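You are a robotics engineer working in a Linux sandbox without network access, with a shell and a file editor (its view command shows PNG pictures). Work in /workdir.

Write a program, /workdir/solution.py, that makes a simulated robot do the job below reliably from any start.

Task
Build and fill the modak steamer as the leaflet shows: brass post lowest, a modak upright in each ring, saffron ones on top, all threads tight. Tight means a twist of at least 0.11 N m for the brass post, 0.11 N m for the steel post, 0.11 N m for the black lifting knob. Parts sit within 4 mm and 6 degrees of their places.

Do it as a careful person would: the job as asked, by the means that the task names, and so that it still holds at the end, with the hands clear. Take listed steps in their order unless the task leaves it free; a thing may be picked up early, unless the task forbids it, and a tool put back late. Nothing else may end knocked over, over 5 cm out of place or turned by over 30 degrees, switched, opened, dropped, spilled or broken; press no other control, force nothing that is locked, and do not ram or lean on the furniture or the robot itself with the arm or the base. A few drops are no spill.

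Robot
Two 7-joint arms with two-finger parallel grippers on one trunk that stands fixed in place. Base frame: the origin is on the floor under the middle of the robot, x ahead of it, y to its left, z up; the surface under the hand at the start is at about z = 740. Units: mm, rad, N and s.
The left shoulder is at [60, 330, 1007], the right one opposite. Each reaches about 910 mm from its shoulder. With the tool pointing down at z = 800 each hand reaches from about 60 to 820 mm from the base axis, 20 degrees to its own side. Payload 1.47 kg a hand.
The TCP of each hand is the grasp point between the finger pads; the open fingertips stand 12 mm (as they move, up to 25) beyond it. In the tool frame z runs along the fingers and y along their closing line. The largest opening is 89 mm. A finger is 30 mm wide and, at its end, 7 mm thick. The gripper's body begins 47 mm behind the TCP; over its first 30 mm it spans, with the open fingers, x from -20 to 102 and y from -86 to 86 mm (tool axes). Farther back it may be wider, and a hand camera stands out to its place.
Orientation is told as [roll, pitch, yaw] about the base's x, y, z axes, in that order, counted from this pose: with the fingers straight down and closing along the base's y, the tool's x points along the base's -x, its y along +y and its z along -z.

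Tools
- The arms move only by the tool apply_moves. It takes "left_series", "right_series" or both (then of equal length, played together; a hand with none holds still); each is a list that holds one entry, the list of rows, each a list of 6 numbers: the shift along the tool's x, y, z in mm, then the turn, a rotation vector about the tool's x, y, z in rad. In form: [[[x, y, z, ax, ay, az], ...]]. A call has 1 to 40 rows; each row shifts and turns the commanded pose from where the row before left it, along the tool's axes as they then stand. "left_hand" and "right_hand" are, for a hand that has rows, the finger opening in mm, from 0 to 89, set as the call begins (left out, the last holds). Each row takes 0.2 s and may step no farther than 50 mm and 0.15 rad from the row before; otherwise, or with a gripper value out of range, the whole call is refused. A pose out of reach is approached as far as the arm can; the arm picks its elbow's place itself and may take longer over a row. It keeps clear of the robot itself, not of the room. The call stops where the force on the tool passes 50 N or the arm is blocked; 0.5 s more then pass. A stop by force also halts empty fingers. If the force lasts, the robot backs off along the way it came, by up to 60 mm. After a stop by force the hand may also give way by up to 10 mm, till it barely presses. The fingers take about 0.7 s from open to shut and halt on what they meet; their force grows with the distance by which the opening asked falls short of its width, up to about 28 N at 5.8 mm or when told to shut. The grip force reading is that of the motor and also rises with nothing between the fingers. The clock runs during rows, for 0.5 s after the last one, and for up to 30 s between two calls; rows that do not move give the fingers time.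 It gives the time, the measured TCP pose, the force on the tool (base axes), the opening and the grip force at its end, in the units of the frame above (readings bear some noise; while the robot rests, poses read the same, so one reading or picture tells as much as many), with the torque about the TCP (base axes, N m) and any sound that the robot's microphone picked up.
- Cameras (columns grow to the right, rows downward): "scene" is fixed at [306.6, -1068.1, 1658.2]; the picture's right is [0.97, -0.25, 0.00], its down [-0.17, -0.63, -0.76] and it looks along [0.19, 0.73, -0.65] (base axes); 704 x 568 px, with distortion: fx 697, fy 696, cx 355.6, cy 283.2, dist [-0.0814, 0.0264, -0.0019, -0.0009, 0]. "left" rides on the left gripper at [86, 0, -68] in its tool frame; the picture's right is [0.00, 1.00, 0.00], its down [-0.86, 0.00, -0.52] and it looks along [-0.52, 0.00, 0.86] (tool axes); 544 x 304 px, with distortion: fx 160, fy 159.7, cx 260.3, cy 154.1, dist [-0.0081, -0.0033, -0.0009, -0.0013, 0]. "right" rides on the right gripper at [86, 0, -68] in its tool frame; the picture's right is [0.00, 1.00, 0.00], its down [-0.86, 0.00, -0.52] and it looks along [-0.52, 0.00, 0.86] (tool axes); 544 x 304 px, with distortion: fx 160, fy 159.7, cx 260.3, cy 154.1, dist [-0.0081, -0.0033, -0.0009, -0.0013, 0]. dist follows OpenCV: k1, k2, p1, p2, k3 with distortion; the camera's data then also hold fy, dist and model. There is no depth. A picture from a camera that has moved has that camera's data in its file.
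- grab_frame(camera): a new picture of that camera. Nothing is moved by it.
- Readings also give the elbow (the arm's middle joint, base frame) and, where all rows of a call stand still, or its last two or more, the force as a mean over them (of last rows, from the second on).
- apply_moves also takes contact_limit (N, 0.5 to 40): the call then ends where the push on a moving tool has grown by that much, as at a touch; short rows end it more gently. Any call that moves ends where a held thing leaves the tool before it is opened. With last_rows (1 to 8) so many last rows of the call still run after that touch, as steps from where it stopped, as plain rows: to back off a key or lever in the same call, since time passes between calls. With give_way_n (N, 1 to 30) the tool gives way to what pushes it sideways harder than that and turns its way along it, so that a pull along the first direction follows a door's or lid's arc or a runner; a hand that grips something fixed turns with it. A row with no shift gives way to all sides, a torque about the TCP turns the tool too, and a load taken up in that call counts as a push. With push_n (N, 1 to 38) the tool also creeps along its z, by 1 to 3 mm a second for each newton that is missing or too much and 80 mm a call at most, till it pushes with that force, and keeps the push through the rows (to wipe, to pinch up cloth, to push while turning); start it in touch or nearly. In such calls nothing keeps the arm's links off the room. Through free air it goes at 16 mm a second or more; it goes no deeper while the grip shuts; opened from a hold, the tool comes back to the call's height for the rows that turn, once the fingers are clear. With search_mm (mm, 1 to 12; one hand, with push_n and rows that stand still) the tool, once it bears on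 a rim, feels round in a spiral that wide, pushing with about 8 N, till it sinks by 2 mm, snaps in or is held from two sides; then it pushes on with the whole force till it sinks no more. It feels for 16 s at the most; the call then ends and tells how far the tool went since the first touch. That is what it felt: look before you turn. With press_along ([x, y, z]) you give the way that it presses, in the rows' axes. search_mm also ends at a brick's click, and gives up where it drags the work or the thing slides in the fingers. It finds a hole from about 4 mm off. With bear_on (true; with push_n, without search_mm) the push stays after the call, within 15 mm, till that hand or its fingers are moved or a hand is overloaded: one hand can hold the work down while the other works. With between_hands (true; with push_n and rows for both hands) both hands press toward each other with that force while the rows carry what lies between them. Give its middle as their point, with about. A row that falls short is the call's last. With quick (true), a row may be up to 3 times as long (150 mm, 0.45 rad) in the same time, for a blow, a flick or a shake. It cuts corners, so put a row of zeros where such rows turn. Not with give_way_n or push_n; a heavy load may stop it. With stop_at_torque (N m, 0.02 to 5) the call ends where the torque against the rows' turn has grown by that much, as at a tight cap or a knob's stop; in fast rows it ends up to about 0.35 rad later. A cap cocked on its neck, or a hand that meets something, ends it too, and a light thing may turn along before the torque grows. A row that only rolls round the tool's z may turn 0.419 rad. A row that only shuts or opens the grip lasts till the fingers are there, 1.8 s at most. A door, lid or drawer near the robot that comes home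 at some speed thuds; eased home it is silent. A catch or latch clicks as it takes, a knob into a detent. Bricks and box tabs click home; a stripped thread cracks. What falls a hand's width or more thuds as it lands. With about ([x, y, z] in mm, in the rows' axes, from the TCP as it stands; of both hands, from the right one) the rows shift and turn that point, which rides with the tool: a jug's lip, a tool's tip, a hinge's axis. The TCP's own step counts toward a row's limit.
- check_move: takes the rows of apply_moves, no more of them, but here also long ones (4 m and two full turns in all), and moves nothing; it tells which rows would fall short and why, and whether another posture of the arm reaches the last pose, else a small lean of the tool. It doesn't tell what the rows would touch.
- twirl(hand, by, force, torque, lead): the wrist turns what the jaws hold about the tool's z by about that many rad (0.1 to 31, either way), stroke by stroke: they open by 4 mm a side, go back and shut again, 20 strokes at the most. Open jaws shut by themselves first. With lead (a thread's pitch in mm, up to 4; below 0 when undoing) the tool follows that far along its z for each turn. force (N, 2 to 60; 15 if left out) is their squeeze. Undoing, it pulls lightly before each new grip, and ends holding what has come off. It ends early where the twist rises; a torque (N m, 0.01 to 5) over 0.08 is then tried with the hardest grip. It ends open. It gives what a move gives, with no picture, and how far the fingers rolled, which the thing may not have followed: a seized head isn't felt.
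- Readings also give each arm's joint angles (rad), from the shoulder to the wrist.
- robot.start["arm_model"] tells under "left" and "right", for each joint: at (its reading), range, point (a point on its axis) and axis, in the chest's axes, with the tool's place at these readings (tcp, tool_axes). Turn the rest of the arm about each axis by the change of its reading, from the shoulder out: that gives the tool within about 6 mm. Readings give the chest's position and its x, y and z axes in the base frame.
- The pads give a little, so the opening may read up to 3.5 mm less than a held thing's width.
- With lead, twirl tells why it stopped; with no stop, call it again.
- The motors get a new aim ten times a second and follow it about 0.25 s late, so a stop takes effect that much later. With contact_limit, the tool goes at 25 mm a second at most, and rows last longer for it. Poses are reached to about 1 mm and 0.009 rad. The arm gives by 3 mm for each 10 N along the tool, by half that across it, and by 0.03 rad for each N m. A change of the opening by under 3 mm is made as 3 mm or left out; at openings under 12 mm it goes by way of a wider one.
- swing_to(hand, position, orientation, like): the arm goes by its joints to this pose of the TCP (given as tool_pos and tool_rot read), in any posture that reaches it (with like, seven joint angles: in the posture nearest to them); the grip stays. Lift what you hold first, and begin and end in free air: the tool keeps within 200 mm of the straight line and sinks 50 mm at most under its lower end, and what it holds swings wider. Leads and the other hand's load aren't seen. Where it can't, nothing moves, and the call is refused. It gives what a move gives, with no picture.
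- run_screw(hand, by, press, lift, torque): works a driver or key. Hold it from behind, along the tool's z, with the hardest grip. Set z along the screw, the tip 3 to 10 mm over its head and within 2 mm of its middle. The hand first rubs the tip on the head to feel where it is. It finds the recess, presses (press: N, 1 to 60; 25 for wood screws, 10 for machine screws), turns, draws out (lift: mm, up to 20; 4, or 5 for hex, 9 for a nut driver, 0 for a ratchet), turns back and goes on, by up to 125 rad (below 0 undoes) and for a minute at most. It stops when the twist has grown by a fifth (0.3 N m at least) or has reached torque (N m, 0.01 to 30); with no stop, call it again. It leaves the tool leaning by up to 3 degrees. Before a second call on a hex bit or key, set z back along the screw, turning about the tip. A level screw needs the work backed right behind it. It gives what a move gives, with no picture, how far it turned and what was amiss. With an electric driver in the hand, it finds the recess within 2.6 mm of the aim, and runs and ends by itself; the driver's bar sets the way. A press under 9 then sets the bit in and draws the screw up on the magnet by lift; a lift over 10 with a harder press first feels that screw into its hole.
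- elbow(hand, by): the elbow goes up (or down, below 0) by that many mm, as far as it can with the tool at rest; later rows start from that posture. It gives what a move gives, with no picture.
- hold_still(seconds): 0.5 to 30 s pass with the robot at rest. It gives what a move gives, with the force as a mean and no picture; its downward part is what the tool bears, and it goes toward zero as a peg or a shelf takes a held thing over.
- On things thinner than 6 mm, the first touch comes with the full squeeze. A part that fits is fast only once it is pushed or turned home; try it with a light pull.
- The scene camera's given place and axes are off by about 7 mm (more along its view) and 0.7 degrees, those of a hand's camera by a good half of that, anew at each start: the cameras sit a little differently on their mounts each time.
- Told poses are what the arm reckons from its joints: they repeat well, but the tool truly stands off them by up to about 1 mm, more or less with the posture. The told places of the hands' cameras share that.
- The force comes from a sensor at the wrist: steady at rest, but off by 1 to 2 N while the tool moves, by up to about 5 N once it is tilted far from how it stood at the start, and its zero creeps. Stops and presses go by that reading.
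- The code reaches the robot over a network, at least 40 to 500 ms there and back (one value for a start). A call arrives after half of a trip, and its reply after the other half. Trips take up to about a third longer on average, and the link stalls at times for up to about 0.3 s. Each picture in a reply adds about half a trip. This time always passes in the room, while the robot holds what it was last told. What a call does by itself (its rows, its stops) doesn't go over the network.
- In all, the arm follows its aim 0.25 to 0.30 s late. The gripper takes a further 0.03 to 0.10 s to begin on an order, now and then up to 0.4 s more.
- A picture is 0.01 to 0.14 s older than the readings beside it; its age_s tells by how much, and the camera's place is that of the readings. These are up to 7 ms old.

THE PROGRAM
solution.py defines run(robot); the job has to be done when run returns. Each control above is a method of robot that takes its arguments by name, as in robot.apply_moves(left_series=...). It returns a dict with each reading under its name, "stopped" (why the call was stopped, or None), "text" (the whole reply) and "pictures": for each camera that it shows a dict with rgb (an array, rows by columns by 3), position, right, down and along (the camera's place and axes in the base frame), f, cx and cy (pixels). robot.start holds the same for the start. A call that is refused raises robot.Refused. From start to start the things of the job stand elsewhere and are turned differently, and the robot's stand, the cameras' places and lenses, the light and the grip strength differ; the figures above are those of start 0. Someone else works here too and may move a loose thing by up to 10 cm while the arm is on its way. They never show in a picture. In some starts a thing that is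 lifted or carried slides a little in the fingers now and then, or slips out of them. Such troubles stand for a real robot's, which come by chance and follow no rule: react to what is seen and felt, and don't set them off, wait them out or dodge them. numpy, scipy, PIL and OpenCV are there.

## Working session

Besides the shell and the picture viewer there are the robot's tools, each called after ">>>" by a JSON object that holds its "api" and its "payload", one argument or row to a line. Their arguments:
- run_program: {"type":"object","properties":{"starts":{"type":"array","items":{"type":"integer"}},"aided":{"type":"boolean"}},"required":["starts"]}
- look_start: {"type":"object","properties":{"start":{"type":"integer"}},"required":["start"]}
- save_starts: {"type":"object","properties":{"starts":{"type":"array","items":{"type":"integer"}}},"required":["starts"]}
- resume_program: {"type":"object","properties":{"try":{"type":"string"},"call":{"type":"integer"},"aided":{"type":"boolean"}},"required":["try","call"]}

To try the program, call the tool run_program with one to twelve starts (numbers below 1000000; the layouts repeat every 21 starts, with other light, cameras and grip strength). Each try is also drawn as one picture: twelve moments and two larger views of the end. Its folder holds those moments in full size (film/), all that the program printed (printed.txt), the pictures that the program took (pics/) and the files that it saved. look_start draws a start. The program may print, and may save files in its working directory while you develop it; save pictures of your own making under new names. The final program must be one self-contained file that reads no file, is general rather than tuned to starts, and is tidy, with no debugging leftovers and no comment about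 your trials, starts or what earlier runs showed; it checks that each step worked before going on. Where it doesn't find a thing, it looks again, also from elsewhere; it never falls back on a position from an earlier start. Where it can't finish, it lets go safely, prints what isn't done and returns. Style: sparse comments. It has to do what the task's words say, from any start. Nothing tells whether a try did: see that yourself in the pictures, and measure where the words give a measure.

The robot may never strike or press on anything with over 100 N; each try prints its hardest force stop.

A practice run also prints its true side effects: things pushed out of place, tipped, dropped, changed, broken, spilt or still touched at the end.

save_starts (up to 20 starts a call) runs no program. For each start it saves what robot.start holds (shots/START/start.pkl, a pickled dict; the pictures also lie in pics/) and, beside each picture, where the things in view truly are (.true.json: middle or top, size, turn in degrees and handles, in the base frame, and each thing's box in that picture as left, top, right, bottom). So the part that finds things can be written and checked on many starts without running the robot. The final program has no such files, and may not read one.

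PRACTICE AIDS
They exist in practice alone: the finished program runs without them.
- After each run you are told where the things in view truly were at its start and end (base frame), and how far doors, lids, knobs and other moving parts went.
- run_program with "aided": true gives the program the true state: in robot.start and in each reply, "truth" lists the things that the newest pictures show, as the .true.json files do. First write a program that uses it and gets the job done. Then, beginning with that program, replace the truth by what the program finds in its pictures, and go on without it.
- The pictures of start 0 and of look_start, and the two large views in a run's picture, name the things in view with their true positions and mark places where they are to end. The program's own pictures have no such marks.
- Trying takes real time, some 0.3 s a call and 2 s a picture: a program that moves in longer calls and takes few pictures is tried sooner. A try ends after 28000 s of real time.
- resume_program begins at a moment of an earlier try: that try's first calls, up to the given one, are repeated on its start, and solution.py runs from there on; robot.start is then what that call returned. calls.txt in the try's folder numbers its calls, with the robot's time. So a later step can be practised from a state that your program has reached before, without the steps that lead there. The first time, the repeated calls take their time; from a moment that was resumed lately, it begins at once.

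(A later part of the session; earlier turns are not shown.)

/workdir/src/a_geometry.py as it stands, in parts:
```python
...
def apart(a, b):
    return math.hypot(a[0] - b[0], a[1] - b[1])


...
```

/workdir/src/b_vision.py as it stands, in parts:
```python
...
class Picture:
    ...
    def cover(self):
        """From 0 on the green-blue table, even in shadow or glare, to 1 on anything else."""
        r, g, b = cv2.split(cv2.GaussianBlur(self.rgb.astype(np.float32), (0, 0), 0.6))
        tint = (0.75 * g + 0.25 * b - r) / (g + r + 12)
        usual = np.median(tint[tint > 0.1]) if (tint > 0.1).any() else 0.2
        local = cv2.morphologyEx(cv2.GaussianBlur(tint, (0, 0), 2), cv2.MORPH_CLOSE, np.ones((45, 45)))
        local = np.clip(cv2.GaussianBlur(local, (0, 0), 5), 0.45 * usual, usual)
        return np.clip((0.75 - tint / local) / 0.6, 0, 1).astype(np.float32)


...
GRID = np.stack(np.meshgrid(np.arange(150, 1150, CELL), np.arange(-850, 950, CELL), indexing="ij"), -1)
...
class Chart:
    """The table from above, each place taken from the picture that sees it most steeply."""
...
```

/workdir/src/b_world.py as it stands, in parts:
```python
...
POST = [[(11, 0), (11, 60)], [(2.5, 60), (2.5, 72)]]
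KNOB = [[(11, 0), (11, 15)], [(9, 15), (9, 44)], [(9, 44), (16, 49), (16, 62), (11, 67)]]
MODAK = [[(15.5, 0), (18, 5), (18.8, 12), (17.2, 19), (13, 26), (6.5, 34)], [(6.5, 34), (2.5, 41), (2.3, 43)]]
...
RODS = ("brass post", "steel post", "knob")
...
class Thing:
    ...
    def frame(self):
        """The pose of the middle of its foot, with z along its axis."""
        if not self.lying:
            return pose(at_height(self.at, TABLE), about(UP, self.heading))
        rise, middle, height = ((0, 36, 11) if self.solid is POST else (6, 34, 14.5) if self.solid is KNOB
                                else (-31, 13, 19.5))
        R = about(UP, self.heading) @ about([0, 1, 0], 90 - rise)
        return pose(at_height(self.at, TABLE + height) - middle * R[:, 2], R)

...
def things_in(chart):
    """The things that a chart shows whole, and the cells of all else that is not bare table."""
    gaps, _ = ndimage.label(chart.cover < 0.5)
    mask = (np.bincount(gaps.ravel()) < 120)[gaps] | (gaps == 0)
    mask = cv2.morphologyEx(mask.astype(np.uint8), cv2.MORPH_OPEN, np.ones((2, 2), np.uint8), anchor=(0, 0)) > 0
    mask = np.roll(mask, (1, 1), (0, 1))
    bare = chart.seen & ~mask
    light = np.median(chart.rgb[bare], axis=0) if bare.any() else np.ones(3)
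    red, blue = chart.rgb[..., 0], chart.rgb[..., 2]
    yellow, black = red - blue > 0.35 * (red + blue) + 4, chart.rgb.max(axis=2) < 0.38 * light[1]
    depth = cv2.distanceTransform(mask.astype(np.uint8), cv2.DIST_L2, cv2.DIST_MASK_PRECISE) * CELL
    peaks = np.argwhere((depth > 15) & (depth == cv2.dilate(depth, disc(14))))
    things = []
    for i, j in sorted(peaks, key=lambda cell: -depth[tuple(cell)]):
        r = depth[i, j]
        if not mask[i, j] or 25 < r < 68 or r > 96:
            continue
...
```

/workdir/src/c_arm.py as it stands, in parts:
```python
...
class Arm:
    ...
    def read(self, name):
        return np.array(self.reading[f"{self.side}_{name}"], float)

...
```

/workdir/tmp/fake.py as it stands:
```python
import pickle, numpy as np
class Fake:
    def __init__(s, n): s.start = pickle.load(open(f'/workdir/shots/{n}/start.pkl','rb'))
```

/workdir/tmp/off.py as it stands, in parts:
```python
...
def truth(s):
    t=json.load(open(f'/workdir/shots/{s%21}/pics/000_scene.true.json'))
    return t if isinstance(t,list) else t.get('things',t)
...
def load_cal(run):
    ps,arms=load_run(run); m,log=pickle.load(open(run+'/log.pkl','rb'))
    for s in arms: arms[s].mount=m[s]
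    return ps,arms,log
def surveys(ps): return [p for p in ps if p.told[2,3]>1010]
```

View /workdir/tmp/a.png

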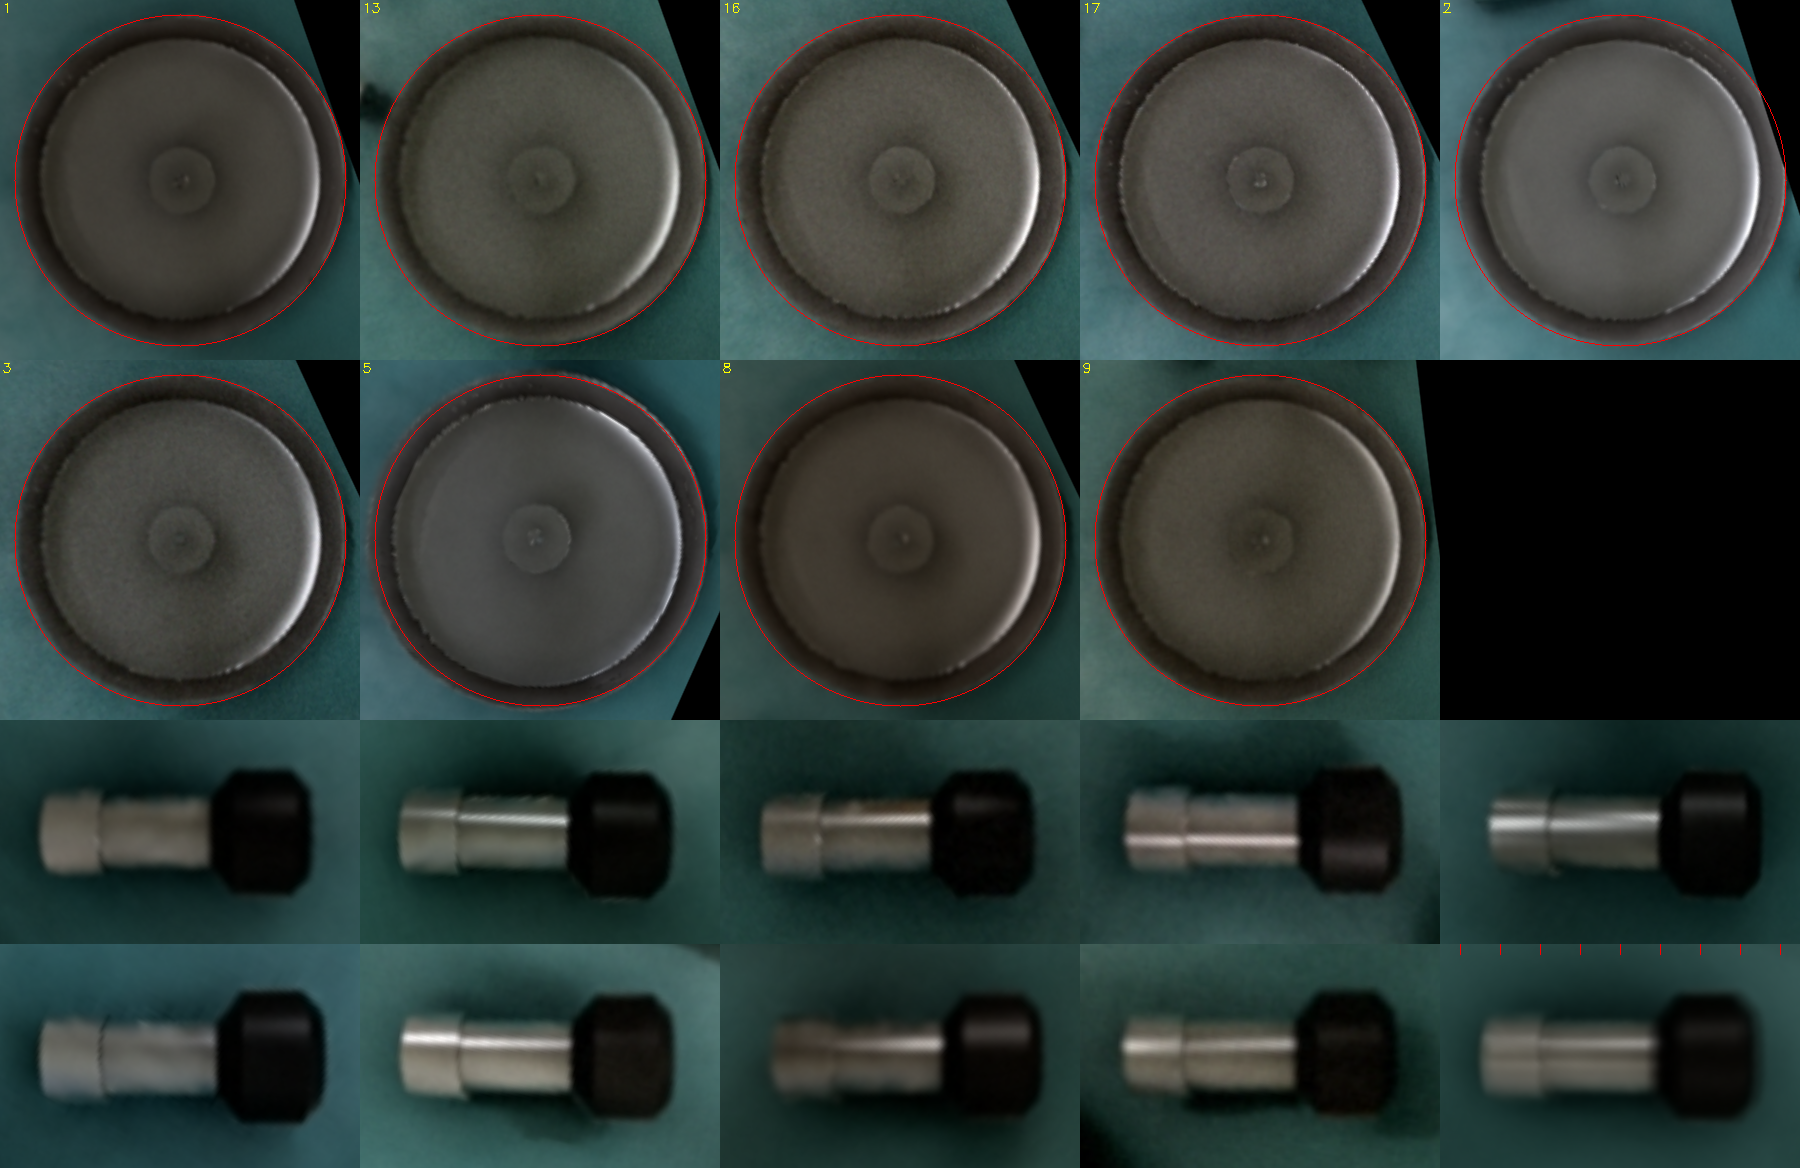

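```bash
cd /workdir && python3 - <<'EOF'
s=open('src/b_vision.py').read()
s=s.replace('''        return np.clip((0.75 - tint / local) / 0.6, 0, 1).astype(np.float32)''','''        black = (0.27 - g / np.median(g[tint >= min(usual, tint.max())])) / 0.12
        return np.clip(np.maximum((0.75 - tint / local) / 0.6, black), 0, 1).astype(np.float32)''')
open('src/b_vision.py','w').write(s)
s=open('src/b_world.py').read()
s=s.replace("[(9, 15), (9, 44)], [(9, 44), (16, 49), (16, 62), (11, 67)]]","[(9, 15), (9, 43)], [(9, 43), (15, 48), (15, 63), (11, 67)]]")
s=s.replace("else (6, 34, 14.5) if","else (5, 34, 14) if")
s=s.replace('''    mask = (np.bincount(gaps.ravel()) < 120)[gaps] | (gaps == 0)
    mask = cv2.morphologyEx(mask.astype(np.uint8), cv2.MORPH_OPEN, np.ones((2, 2), np.uint8), anchor=(0, 0)) > 0
    mask = np.roll(mask, (1, 1), (0, 1))
    bare = chart.seen & ~mask
    light = np.median(chart.rgb[bare], axis=0) if bare.any() else np.ones(3)
''','''    sizes = np.bincount(gaps.ravel(), minlength=2)
    sizes[0] = 0
    bare = gaps == sizes.argmax()
    mask = ndimage.binary_opening(chart.seen & ~bare, np.ones((2, 2)))
    light = np.median(chart.rgb[bare], axis=0) if bare.any() else np.ones(3)
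''')
s=s.replace("gaps, _ = ndimage.label(chart.cover < 0.5)","gaps, _ = ndimage.label(chart.seen & (chart.cover < 0.5))")
open('src/b_world.py','w').write(s)
EOF
cat > tmp/t3.py <<'EOF'
exec(open('/workdir/tmp/off.py').read())
import collections
for run in sorted(glob.glob('runs/020_*')):
    ps,arms,log=load_cal(run); tr=truth(int(run.split('start')[1]))
    for side in ('left','right'):
        c=Chart([p for p in surveys(ps) if p.arm.side==side]); th,m=things_in(c)
        e=[min(apart(x.at,o['centre']) for o in tr if x.kind in o['name']) for x in th if x.kind not in RODS+('other',)]
        rad=[]
        for x in th:
            if x.kind in('plate','base'):
                rad.append((x.kind[0],round(math.sqrt((c.cover[np.linalg.norm(GRID-x.at,axis=2)<92]>.5).sum()/math.pi)*2,1)))
        print(run[9:],side[0],{k[:7]:v for k,v in collections.Counter(t.kind for t in th).items()},'err',np.sort(e)[-3:],rad)
EOF
python3 tmp/t3.py; python3 tmp/t4.py | grep -i knob
```

```text
start1 l {'base': 1, 'plate': 3, 'saffron': 2, 'white m': 4, 'brass p': 1, 'steel p': 1, 'knob': 1} err [1.89 2.33 2.39] [('b', 83.5), ('p', 77.8), ('p', 78.1), ('p', 77.9)]
start1 r {'saffron': 3, 'white m': 8, 'steel p': 1} err [2.14 2.28 2.76] []
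start13 l {'base': 1, 'plate': 3, 'saffron': 4, 'white m': 5, 'steel p': 1, 'knob': 1, 'brass p': 1} err [1.97 2.61 2.69] [('b', 83.0), ('p', 77.7), ('p', 77.9), ('p', 77.7)]
start13 r {'saffron': 2, 'white m': 7, 'knob': 1} err [1.79 2.67 2.8 ] []
start16 l {'base': 1, 'plate': 3, 'saffron': 2, 'white m': 7, 'steel p': 1, 'brass p': 1} err [1.72 1.87 2.52] [('b', 84.5), ('p', 78.2), ('p', 78.3), ('p', 77.7)]
start16 r {'saffron': 3, 'white m': 7, 'steel p': 1, 'knob': 1} err [1.95 2.29 3.04] []
start17 l {'base': 1, 'plate': 3, 'saffron': 1, 'white m': 5, 'brass p': 1} err [2.24 2.28 2.67] [('b', 84.0), ('p', 77.8), ('p', 78.0), ('p', 77.8)]
start17 r {'saffron': 4, 'white m': 8, 'knob': 1, 'steel p': 1} err [1.89 2.34 2.43] []
start2 l {'base': 1, 'plate': 3, 'saffron': 3, 'white m': 5, 'knob': 1, 'steel p': 1, 'brass p': 1} err [2.28 2.57 3.13] [('b', 83.3), ('p', 77.7), ('p', 77.5), ('p', 77.3)]
start2 r {'saffron': 3, 'white m': 7, 'steel p': 1} err [2.1  2.12 2.16] []
start3 l {'base': 1, 'plate': 3, 'saffron': 2, 'white m': 4, 'brass p': 1, 'steel p': 1} err [1.61 1.71 1.73] [('b', 84.6), ('p', 77.7), ('p', 77.8), ('p', 77.2)]
start3 r {'saffron': 3, 'white m': 8, 'knob': 1, 'brass p': 1, 'steel p': 1} err [2.51 2.57 2.71] []
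start5 l {'base': 1, 'plate': 3, 'saffron': 2, 'white m': 1, 'steel p': 1} err [2.73 3.38 5.15] [('b', 85.3), ('p', 77.9), ('p', 77.6), ('p', 77.7)]
start5 r {'base': 1, 'saffron': 4, 'white m': 8, 'brass p': 1, 'knob': 1, 'steel p': 1} err [5.72 6.81 9.05] [('b', 86.9)]
start7 l {'plate': 4, 'saffron': 4, 'white m': 5, 'knob': 1, 'brass p': 1, 'steel p': 1} err [  3.     3.31 233.49] [('p', 81.3), ('p', 78.0), ('p', 78.2), ('p', 78.3)]
start7 r {'saffron': 4, 'white m': 8} err [2.05 2.11 2.22] []
start8 l {'base': 1, 'plate': 3, 'white m': 5, 'saffron': 1, 'steel p': 1, 'knob': 1, 'brass p': 1} err [3.06 3.28 3.5 ] [('b', 85.5), ('p', 79.1), ('p', 78.9), ('p', 78.3)]
start8 r {'saffron': 3, 'white m': 8, 'steel p': 1, 'brass p': 1} err [1.79 2.25 2.48] []
start9 l {'base': 1, 'plate': 3, 'saffron': 4, 'white m': 7, 'knob': 1, 'brass p': 1, 'steel p': 1} err [1.98 2.11 2.32] [('b', 83.6), ('p', 78.6), ('p', 78.6), ('p', 78.5)]
start9 r {'saffron': 3, 'white m': 5, 'brass p': 1} err [2.35 2.36 2.55] []
1 knob [864.28 147.08] -155 [20.26 20.67  8.04 26.88]
13 knob [651.34 -43.77] 228 [19.01 18.03 30.51 13.71]
16 knob [ 697.37 -233.51] -139 [22.95 22.51  8.64 28.46]
17 knob [ 661.03 -270.29] 63 [23.23 21.13 10.9  30.19]
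3 knob [ 637.63 -280.53] 336 [23.66 27.33 29.56  7.08]
5 knob [ 691.94 -263.39] -158 [28.31 26.55  6.05 28.02]
7 knob [652.27 191.05] 243 [17.37 17.77 29.13 12.6 ]
8 knob [776.12  90.58] 301 [16.23 18.24 29.85 11.02]
9 knob [583.07 120.12] 283 [16.92 17.7  25.26 10.34]
```

```bash
cd /workdir && ls && cat build.sh && cat src/a_geometry.py && cat src/b_vision.py
```

```text
__pycache__
build.sh
dev
pics
runs
shots
solution.py
src
start0
tmp
#!/bin/bash
cd /workdir && cat src/*.py "$@" > solution.py && python3 -m py_compile solution.py
"""Builds and fills the modak steamer. Lengths are in mm, headings and tilts in degrees."""
import itertools
import math
from dataclasses import dataclass
from functools import cached_property

import cv2
import numpy as np
from scipy import ndimage
from scipy.optimize import least_squares, minimize
from scipy.spatial.transform import Rotation

TABLE = 740.0
UP = np.array([0.0, 0.0, 1.0])
DOWN = np.diag([-1.0, 1.0, -1.0])
CAMERA = np.array([86.0, 0.0, -68.0])


class Trouble(Exception):
    """A step did not work out."""


# ---------------------------------------------------------------- geometry

def unit(v):
    return np.asarray(v, float) / np.linalg.norm(v)


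def toward(degrees):
    return np.array([math.cos(math.radians(degrees)), math.sin(math.radians(degrees)), 0.0])


def heading_of(v):
    return math.degrees(math.atan2(v[1], v[0]))


def wrapped(degrees, period=360.0):
    return (degrees + period / 2) % period - period / 2


def apart(a, b):
    return math.hypot(a[0] - b[0], a[1] - b[1])


def at_height(p, z):
    return np.array([p[0], p[1], z], float)


def turn(vector):
    return cv2.Rodrigues(np.asarray(vector, float))[0]


def turn_vector(R):
    return cv2.Rodrigues(np.ascontiguousarray(R))[0].ravel()


def about(axis, degrees):
    return turn(np.asarray(axis, float) * math.radians(degrees))


def attitude(yaw, pitch=0.0, roll=0.0):
    """Tool axes; the camera is on the side opposite to yaw, and pitch swings the fingers to that side."""
    return about(UP, yaw) @ about([0, 1, 0], pitch) @ about([1, 0, 0], roll) @ DOWN


def pose(p, R=np.eye(3)):
    T = np.eye(4)
    T[:3, :3], T[:3, 3] = R, p
    return T


def shifted(T, by):
    return pose(T[:3, 3] + by, T[:3, :3])


def placed(T, points):
    return np.asarray(points, float) @ T[:3, :3].T + T[:3, 3]


def between(A, B, step=40.0, winding=0):
    """Poses from A to B: the tool's z swings the short way while the tool spins about it."""
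    normal = np.cross(A[:3, 2], B[:3, 2])
    size = np.linalg.norm(normal)
    swing = normal / max(size, 1e-9) * math.atan2(size, A[:3, 2] @ B[:3, 2])
    rest = (turn(swing) @ A[:3, :3]).T @ B[:3, :3]
    spin = math.atan2(rest[1, 0], rest[0, 0]) + 2 * math.pi * winding
    shift = B[:3, 3] - A[:3, 3]
    n = max(1, math.ceil(max(np.linalg.norm(shift) / step, (np.linalg.norm(swing) + abs(spin)) / 0.145)))
    return [pose(A[:3, 3] + f * shift, turn(f * swing) @ A[:3, :3] @ turn(f * spin * UP))
            for f in np.arange(1, n + 1) / n]


# ---------------------------------------------------------------- pictures

class Picture:
    """A hand camera's picture; its geometry follows the arm's latest estimate of the camera's mount."""

    def __init__(self, data, arm):
        self.rgb, self.arm, self.tool, self.opening = data["rgb"], arm, arm.tool, arm.opening
        self.told = pose(data["position"], np.array([data["right"], data["down"], data["along"]]).T)
        self.focus, self.centre = np.array([data["f"], data["fy"]]), np.array([data["cx"], data["cy"]])
        self.dist = np.array(data["dist"], float)

    @property
    def frame(self):
        return self.told @ self.arm.mount

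    def project(self, points, frame=None):
        frame = self.frame if frame is None else frame
        q = (np.asarray(points, float) - frame[:3, 3]) @ frame[:3, :3]
        x, y = (q[..., i] / np.maximum(q[..., 2], 0.3 * np.linalg.norm(q, axis=-1)) for i in (0, 1))
        k1, k2, p1, p2, k3 = self.dist
        r2 = x * x + y * y
        s = 1 + r2 * (k1 + r2 * (k2 + r2 * k3))
        return np.stack([x * s + 2 * p1 * x * y + p2 * (r2 + 2 * x * x),
                         y * s + 2 * p2 * x * y + p1 * (r2 + 2 * y * y)], -1) * self.focus + self.centre

    def on_plane(self, pixels, plane):
        """Where the pixels' rays meet the xy plane of a pose, in that pose's axes."""
        flat = cv2.undistortPoints(((pixels - self.centre) / self.focus).reshape(-1, 1, 2), np.eye(3), self.dist)
        frame = np.linalg.inv(plane) @ self.frame
        rays = np.c_[flat.reshape(-1, 2), np.ones(len(flat))] @ frame[:3, :3].T
        return (frame[:3, 3] - rays * frame[2, 3] / rays[:, 2:])[:, :2]

    def sample(self, image, points):
        return cv2.remap(image, self.project(points).astype(np.float32), None, cv2.INTER_LINEAR)

    def outline(self, parts, grow=0):
        mask = np.zeros(self.rgb.shape[:2], np.uint8)
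        for points in parts:
            cv2.fillConvexPoly(mask, cv2.convexHull(np.rint(self.project(points)).astype(np.int32)), 1)
        return cv2.dilate(mask, np.ones((2 * grow + 1, 2 * grow + 1))) > 0

    @cached_property
    def unblocked(self):
        """The pixels that the gripper leaves free."""
        fingers = finger_points(self.opening)
        mask = self.outline([placed(self.tool, fingers[side * fingers[:, 1] > 0]) for side in (-1, 1)], 10)
        mask[245:] = True
        return ~mask

    @cached_property
    def cover(self):
        """From 0 on the green-blue table, even in shadow or glare, to 1 on anything else."""
        r, g, b = cv2.split(cv2.GaussianBlur(self.rgb.astype(np.float32), (0, 0), 0.6))
        tint = (0.75 * g + 0.25 * b - r) / (g + r + 12)
        usual = np.median(tint[tint > 0.1]) if (tint > 0.1).any() else 0.2
        local = cv2.morphologyEx(cv2.GaussianBlur(tint, (0, 0), 2), cv2.MORPH_CLOSE, np.ones((45, 45)))
        local = np.clip(cv2.GaussianBlur(local, (0, 0), 5), 0.45 * usual, usual)
        black = (0.27 - g / np.median(g[tint >= min(usual, tint.max())])) / 0.12
        return np.clip(np.maximum((0.75 - tint / local) / 0.6, black), 0, 1).astype(np.float32)


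CELL = 2.0
GRID = np.stack(np.meshgrid(np.arange(150, 1150, CELL), np.arange(-850, 950, CELL), indexing="ij"), -1)


def cell_of(points):
    return np.clip(np.rint((np.asarray(points)[..., :2] - GRID[0, 0]) / CELL), 0,
                   np.array(GRID.shape[:2]) - 1).astype(int)


def disc(radius):
    size = 2 * round(radius / CELL) + 1
    return cv2.getStructuringElement(cv2.MORPH_ELLIPSE, (size, size))


class Chart:
    """The table from above, each place taken from the picture that sees it most steeply."""

    def __init__(self, pictures, hidden=()):
        points = np.dstack([GRID, np.full(GRID.shape[:2], TABLE + 12)])
        slope = np.full(GRID.shape[:2], 1.0)
        layers = np.zeros((*GRID.shape[:2], 4), np.float32)
        for picture in pictures:
            eye = picture.frame[:3, 3]
            reach = eye[2] - TABLE - 12
            (i0, j0), (i1, j1) = cell_of(eye - reach), cell_of(eye + reach)
            part = np.s_[i0:i1 + 1, j0:j1 + 1]
            free = (picture.unblocked & ~picture.outline(hidden, 3)).astype(np.float32)
            steep = np.linalg.norm(GRID[part] - eye[:2], axis=2) / reach
            better = (picture.sample(free, points[part]) > 0.99) & (steep < slope[part])
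            slope[part][better] = steep[better]
            layers[part][better] = picture.sample(np.dstack([picture.rgb, picture.cover]), points[part])[better]
        self.seen, self.rgb, self.cover = slope < 1.0, layers[..., :3], layers[..., 3]


class Ground:
    """Heights over the table, widened by 2, 10 and 50 mm."""

    def __init__(self, heights):
        self.maps = {by: cv2.dilate(heights, disc(by)) for by in (2, 10)}
        self.maps[50] = cv2.dilate(self.maps[10], np.ones((33, 33)))

    def above(self, points, widened):
        i, j = cell_of(points).T
        return (points[:, 2] - self.maps[widened][i, j]).min() - TABLE
```

```bash
cd /workdir && cat src/b_world.py
```

```text
# ---------------------------------------------------------------- parts

# Each solid is a list of convex pieces, each a list of (radius, height) turned about the z axis.
POST = [[(11, 0), (11, 60)], [(2.5, 60), (2.5, 72)]]
KNOB = [[(11, 0), (11, 15)], [(9, 15), (9, 43)], [(9, 43), (15, 48), (15, 63), (11, 67)]]
MODAK = [[(15.5, 0), (18, 5), (18.8, 12), (17.2, 19), (13, 26), (6.5, 34)], [(6.5, 34), (2.5, 41), (2.3, 43)]]
PLATE = [[(76, 0), (78, 15)]]
BASE = [[(80, 0), (83, 24)], [(15, 0), (15, 32)], [(2.5, 32), (2.5, 46)]]
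SOLIDS = {"brass post": POST, "steel post": POST, "knob": KNOB, "white modak": MODAK, "saffron modak": MODAK,
          "plate": PLATE, "base": BASE}
RODS = ("brass post", "steel post", "knob")
FLOOR = 1.6
BOSS = TABLE + 32
STOREY = 60 + FLOOR
RINGS = np.array([50 * toward(a) for a in range(0, 360, 90)])
HOLES = np.array([r * toward(a) for a in range(45, 360, 90) for r in (28, 42, 56, 68)]
                 + [ring + 11 * toward(a) for ring in RINGS for a in range(0, 360, 60)]) + FLOOR * UP


def surface(solid, T, around=32):
    circle = np.array([toward(a) for a in np.arange(around) * 360 / around])
    return [placed(T, np.vstack([r * circle + z * UP for r, z in piece])) for piece in solid]


@dataclass(eq=False)
class Thing:
    """Something on the table; if it lies on its side, heading is where its top points."""
    kind: str
    at: np.ndarray
    heading: float = 0.0
    lying: bool = False

    @property
    def solid(self):
        return SOLIDS.get(self.kind, MODAK)

    @property
    def radius(self):
        return 38 if self.lying and self.kind in RODS else max(r for piece in self.solid for r, _ in piece) + 2

    @property
    def frame(self):
        """The pose of the middle of its foot, with z along its axis."""
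        if not self.lying:
            return pose(at_height(self.at, TABLE), about(UP, self.heading))
        rise, middle, height = ((0, 36, 11) if self.solid is POST else (5, 34, 14) if self.solid is KNOB
                                else (-31, 13, 19.5))
        R = about(UP, self.heading) @ about([0, 1, 0], 90 - rise)
        return pose(at_height(self.at, TABLE + height) - middle * R[:, 2], R)

    @property
    def parts(self):
        return surface(self.solid, self.frame)


def hull_cells(points):
    return cv2.convexHull(cell_of(points)[:, ::-1].astype(np.int32).copy())


def raise_to(heights, points):
    patch = np.zeros(heights.shape, np.uint8)
    cv2.fillConvexPoly(patch, hull_cells(points), 1)
    np.maximum(heights, np.float32(points[:, 2].max() - TABLE), out=heights, where=patch > 0)


# ---------------------------------------------------------------- finding things

def things_in(chart):
    """The things that a chart shows whole, and the cells of all else that is not bare table."""
    gaps, _ = ndimage.label(chart.seen & (chart.cover < 0.5))
    sizes = np.bincount(gaps.ravel(), minlength=2)
    sizes[0] = 0
    bare = gaps == sizes.argmax()
    mask = ndimage.binary_opening(chart.seen & ~bare, np.ones((2, 2)))
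    light = np.median(chart.rgb[bare], axis=0) if bare.any() else np.ones(3)
    red, blue = chart.rgb[..., 0], chart.rgb[..., 2]
    yellow, black = red - blue > 0.35 * (red + blue) + 4, chart.rgb.max(axis=2) < 0.38 * light[1]
    depth = cv2.distanceTransform(mask.astype(np.uint8), cv2.DIST_L2, cv2.DIST_MASK_PRECISE) * CELL
    peaks = np.argwhere((depth > 15) & (depth == cv2.dilate(depth, disc(14))))
    things = []
    for i, j in sorted(peaks, key=lambda cell: -depth[tuple(cell)]):
        r = depth[i, j]
        if not mask[i, j] or 25 < r < 68 or r > 96:
            continue
        n = int(r / CELL) + 8
        part = np.s_[max(i - n, 0):i + n + 1, max(j - n, 0):j + n + 1]
        away = np.linalg.norm(GRID[part] - GRID[i, j], axis=2)
        inside, ring = away < r + 5, (away > r + 5) & (away < r + 10)
        if not chart.seen[part][inside].all() or mask[part][ring].mean() > 0.27:
            continue
        own = inside & mask[part]
        if r > 60:
            kind = "base" if math.sqrt(own.sum() / math.pi) * CELL > 82.6 else "plate"
        elif black[part][away < r - 3].mean() < 0.3:
            kind = "saffron modak" if yellow[part][own].mean() > 0.4 else "white modak"
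        else:
            continue
        things.append(Thing(kind, GRID[part][own].mean(axis=0)))
        mask[part][inside] = False
    blobs, _ = ndimage.label(mask, np.ones((3, 3)))
    unseen = set(np.unique(blobs[cv2.dilate((~chart.seen).astype(np.uint8), disc(3)) > 0]))
    for label, part in enumerate(ndimage.find_objects(blobs), 1):
        own = blobs[part] == label
        area = own.sum() * CELL ** 2
        if label in unseen or area > 4000:
            continue
        mask[part][own] = False
        if area < 220 or depth[part][own].max() < 5:
            continue
        points = GRID[part][own]
        spread, axes = np.linalg.eigh(np.cov(points.T))
        length = math.sqrt(12 * spread[1])
        kind = ("other" if area > 2600 or length > 95 else "brass post" if yellow[part][own].mean() > 0.4
                else "knob" if black[part][own].sum() * CELL ** 2 > 260 else "steel post")
        things.append(Thing(kind, points.mean(axis=0), heading_of(axes[:, 1]), length > 45 and kind in RODS))
    return things, mask


def fit_outline(picture, thing):
    """The thing moved to where its outline agrees best with the picture, and the share that still disagrees."""
    pixels = picture.project(np.vstack(thing.parts))
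    low = np.clip(pixels.min(axis=0) - 14, 0, np.array(picture.rgb.shape[1::-1]) - 2).astype(int)
    high = np.clip(pixels.max(axis=0) + 14, low + 2, picture.rgb.shape[1::-1]).astype(int)
    box = np.s_[low[1]:high[1], low[0]:high[0]]
    cover, free = picture.cover[box], picture.unblocked[box]

    def varied(x):
        return Thing(thing.kind, thing.at + 2 * x[:2], thing.heading + 4 * x[2:].sum(), thing.lying)

    def drawn(x):
        fine = np.zeros(4 * np.array(cover.shape), np.uint8)
        for points in varied(x).parts:
            corners = np.rint(16 * (4 * (picture.project(points) - low) + 1.5)).astype(np.int32)
            cv2.fillConvexPoly(fine, cv2.convexHull(corners), 255, shift=4)
        coarse = cv2.resize(fine, cover.shape[::-1], interpolation=cv2.INTER_AREA)
        return cv2.GaussianBlur(coarse.astype(np.float32) / 255, (0, 0), 0.8)

    x = np.zeros(3 if thing.lying else 2)
    for size in (1.0, 0.4):
        simplex = np.vstack([x, x + size * np.eye(len(x))])
        x = minimize(lambda x: ((drawn(x) - cover)[free] ** 2).sum(), x, method="Nelder-Mead",
                     options={"initial_simplex": simplex, "xatol": 0.02, "fatol": 0.05}).x
    shape = drawn(x)
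    near = free & (cv2.dilate(shape, np.ones((11, 11))) > 0.5)
    return varied(x), ((shape - cover)[near] ** 2).sum() / max(shape[free].sum(), 1.0)


def dark_spots(picture):
    grey = np.log(picture.rgb[..., 0].astype(np.float32) + 12)
    dip = cv2.GaussianBlur(grey, (0, 0), 2.4) - cv2.GaussianBlur(grey, (0, 0), 1.0)
    soft = cv2.GaussianBlur(grey, (0, 0), 1.3)
    xx, yy, xy = (cv2.Sobel(soft, -1, *order) for order in ((2, 0), (0, 2), (1, 1)))
    hollow = (xx + yy) / 2 - np.hypot((xx - yy) / 2, xy)
    v, u = np.nonzero(((hollow == ndimage.maximum_filter(hollow, 5)) & (hollow > 0.035))[2:-2, 2:-2])
    u, v = u + 2, v + 2

    def peak(before, after):
        return np.clip((after - before) / np.maximum(2 * (2 * dip[v, u] - after - before), 1e-6), -1, 1)

    return np.c_[u + peak(dip[v, u - 1], dip[v, u + 1]), v + peak(dip[v - 1, u], dip[v + 1, u])]


def nudged(T, x):
    """A pose shifted by x[:3] and turned by x[3:] hundredths of a radian, in its own axes."""
    return T @ pose(x[:3], turn(np.asarray(x[3:6]) / 100))


def find_plate(picture, guesses, yaws, within, free=range(6)):
    """A plate's pose from its holes, near one of the guessed poses, with the holes that were matched and their pixels."""
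    spots, best = dark_spots(picture), (0, None)
    if len(spots) < 8:
        return None
    bins = int(2 * within / 1.2) + 2
    for guess in guesses:
        flat = picture.on_plane(spots, shifted(guess, FLOOR * guess[:3, 2]))
        flat = flat[np.linalg.norm(flat, axis=1) < 70 + within]
        for yaw in yaws:
            votes = (flat[:, None] - (HOLES @ about(UP, yaw).T)[:, :2]).reshape(-1, 2)
            i, j = ((votes[np.abs(votes).max(axis=1) < within] + within) / 1.2).astype(int).T
            tally = np.bincount(i * bins + j, minlength=bins * bins).reshape(bins, bins)
            tally = tally[1:, 1:] + tally[:-1, 1:] + tally[1:, :-1] + tally[:-1, :-1]
            if tally.max() > best[0]:
                offset = (np.array(np.unravel_index(tally.argmax(), tally.shape)) + 1) * 1.2 - within
                best = tally.max(), guess @ pose([*offset, 0], about(UP, yaw))
    T, axes = best[1], np.eye(6)[list(free)]
    for tolerance in (3.0, 2.0, 1.2, 1.0) if best[0] >= 7 else ():
        gaps = np.linalg.norm(picture.project(placed(T, HOLES))[:, None] - spots, axis=2)
        hit = gaps.min(axis=1) < tolerance
        if hit.sum() < 9:
            break
        holes, pixels = HOLES[hit], spots[gaps.argmin(axis=1)[hit]]
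        T = nudged(T, least_squares(lambda x: (picture.project(placed(nudged(T, x @ axes), holes)) - pixels).ravel(),
                                    np.zeros(len(axes)), loss="soft_l1", f_scale=0.3).x @ axes)
    else:
        return (T, holes, pixels) if best[0] >= 7 else None
    return None


def solve_mount(sightings, plate):
    """The camera's offset from its told place, from views of one level plate; also the mean miss in pixels."""
    def misses(x):
        T = nudged(plate, [x[6], x[7], x[8], 0, 0, x[9]])
        return np.concatenate([(picture.project(placed(T, holes), nudged(picture.told, x)) - pixels).ravel()
                               for picture, holes, pixels in sightings] + [x[:3] / 20, x[3:6] / 2, 6 * x[8:9]])

    fit = least_squares(misses, np.zeros(10), loss="soft_l1", f_scale=0.5)
    return nudged(np.eye(4), fit.x), np.abs(fit.fun).mean()
```

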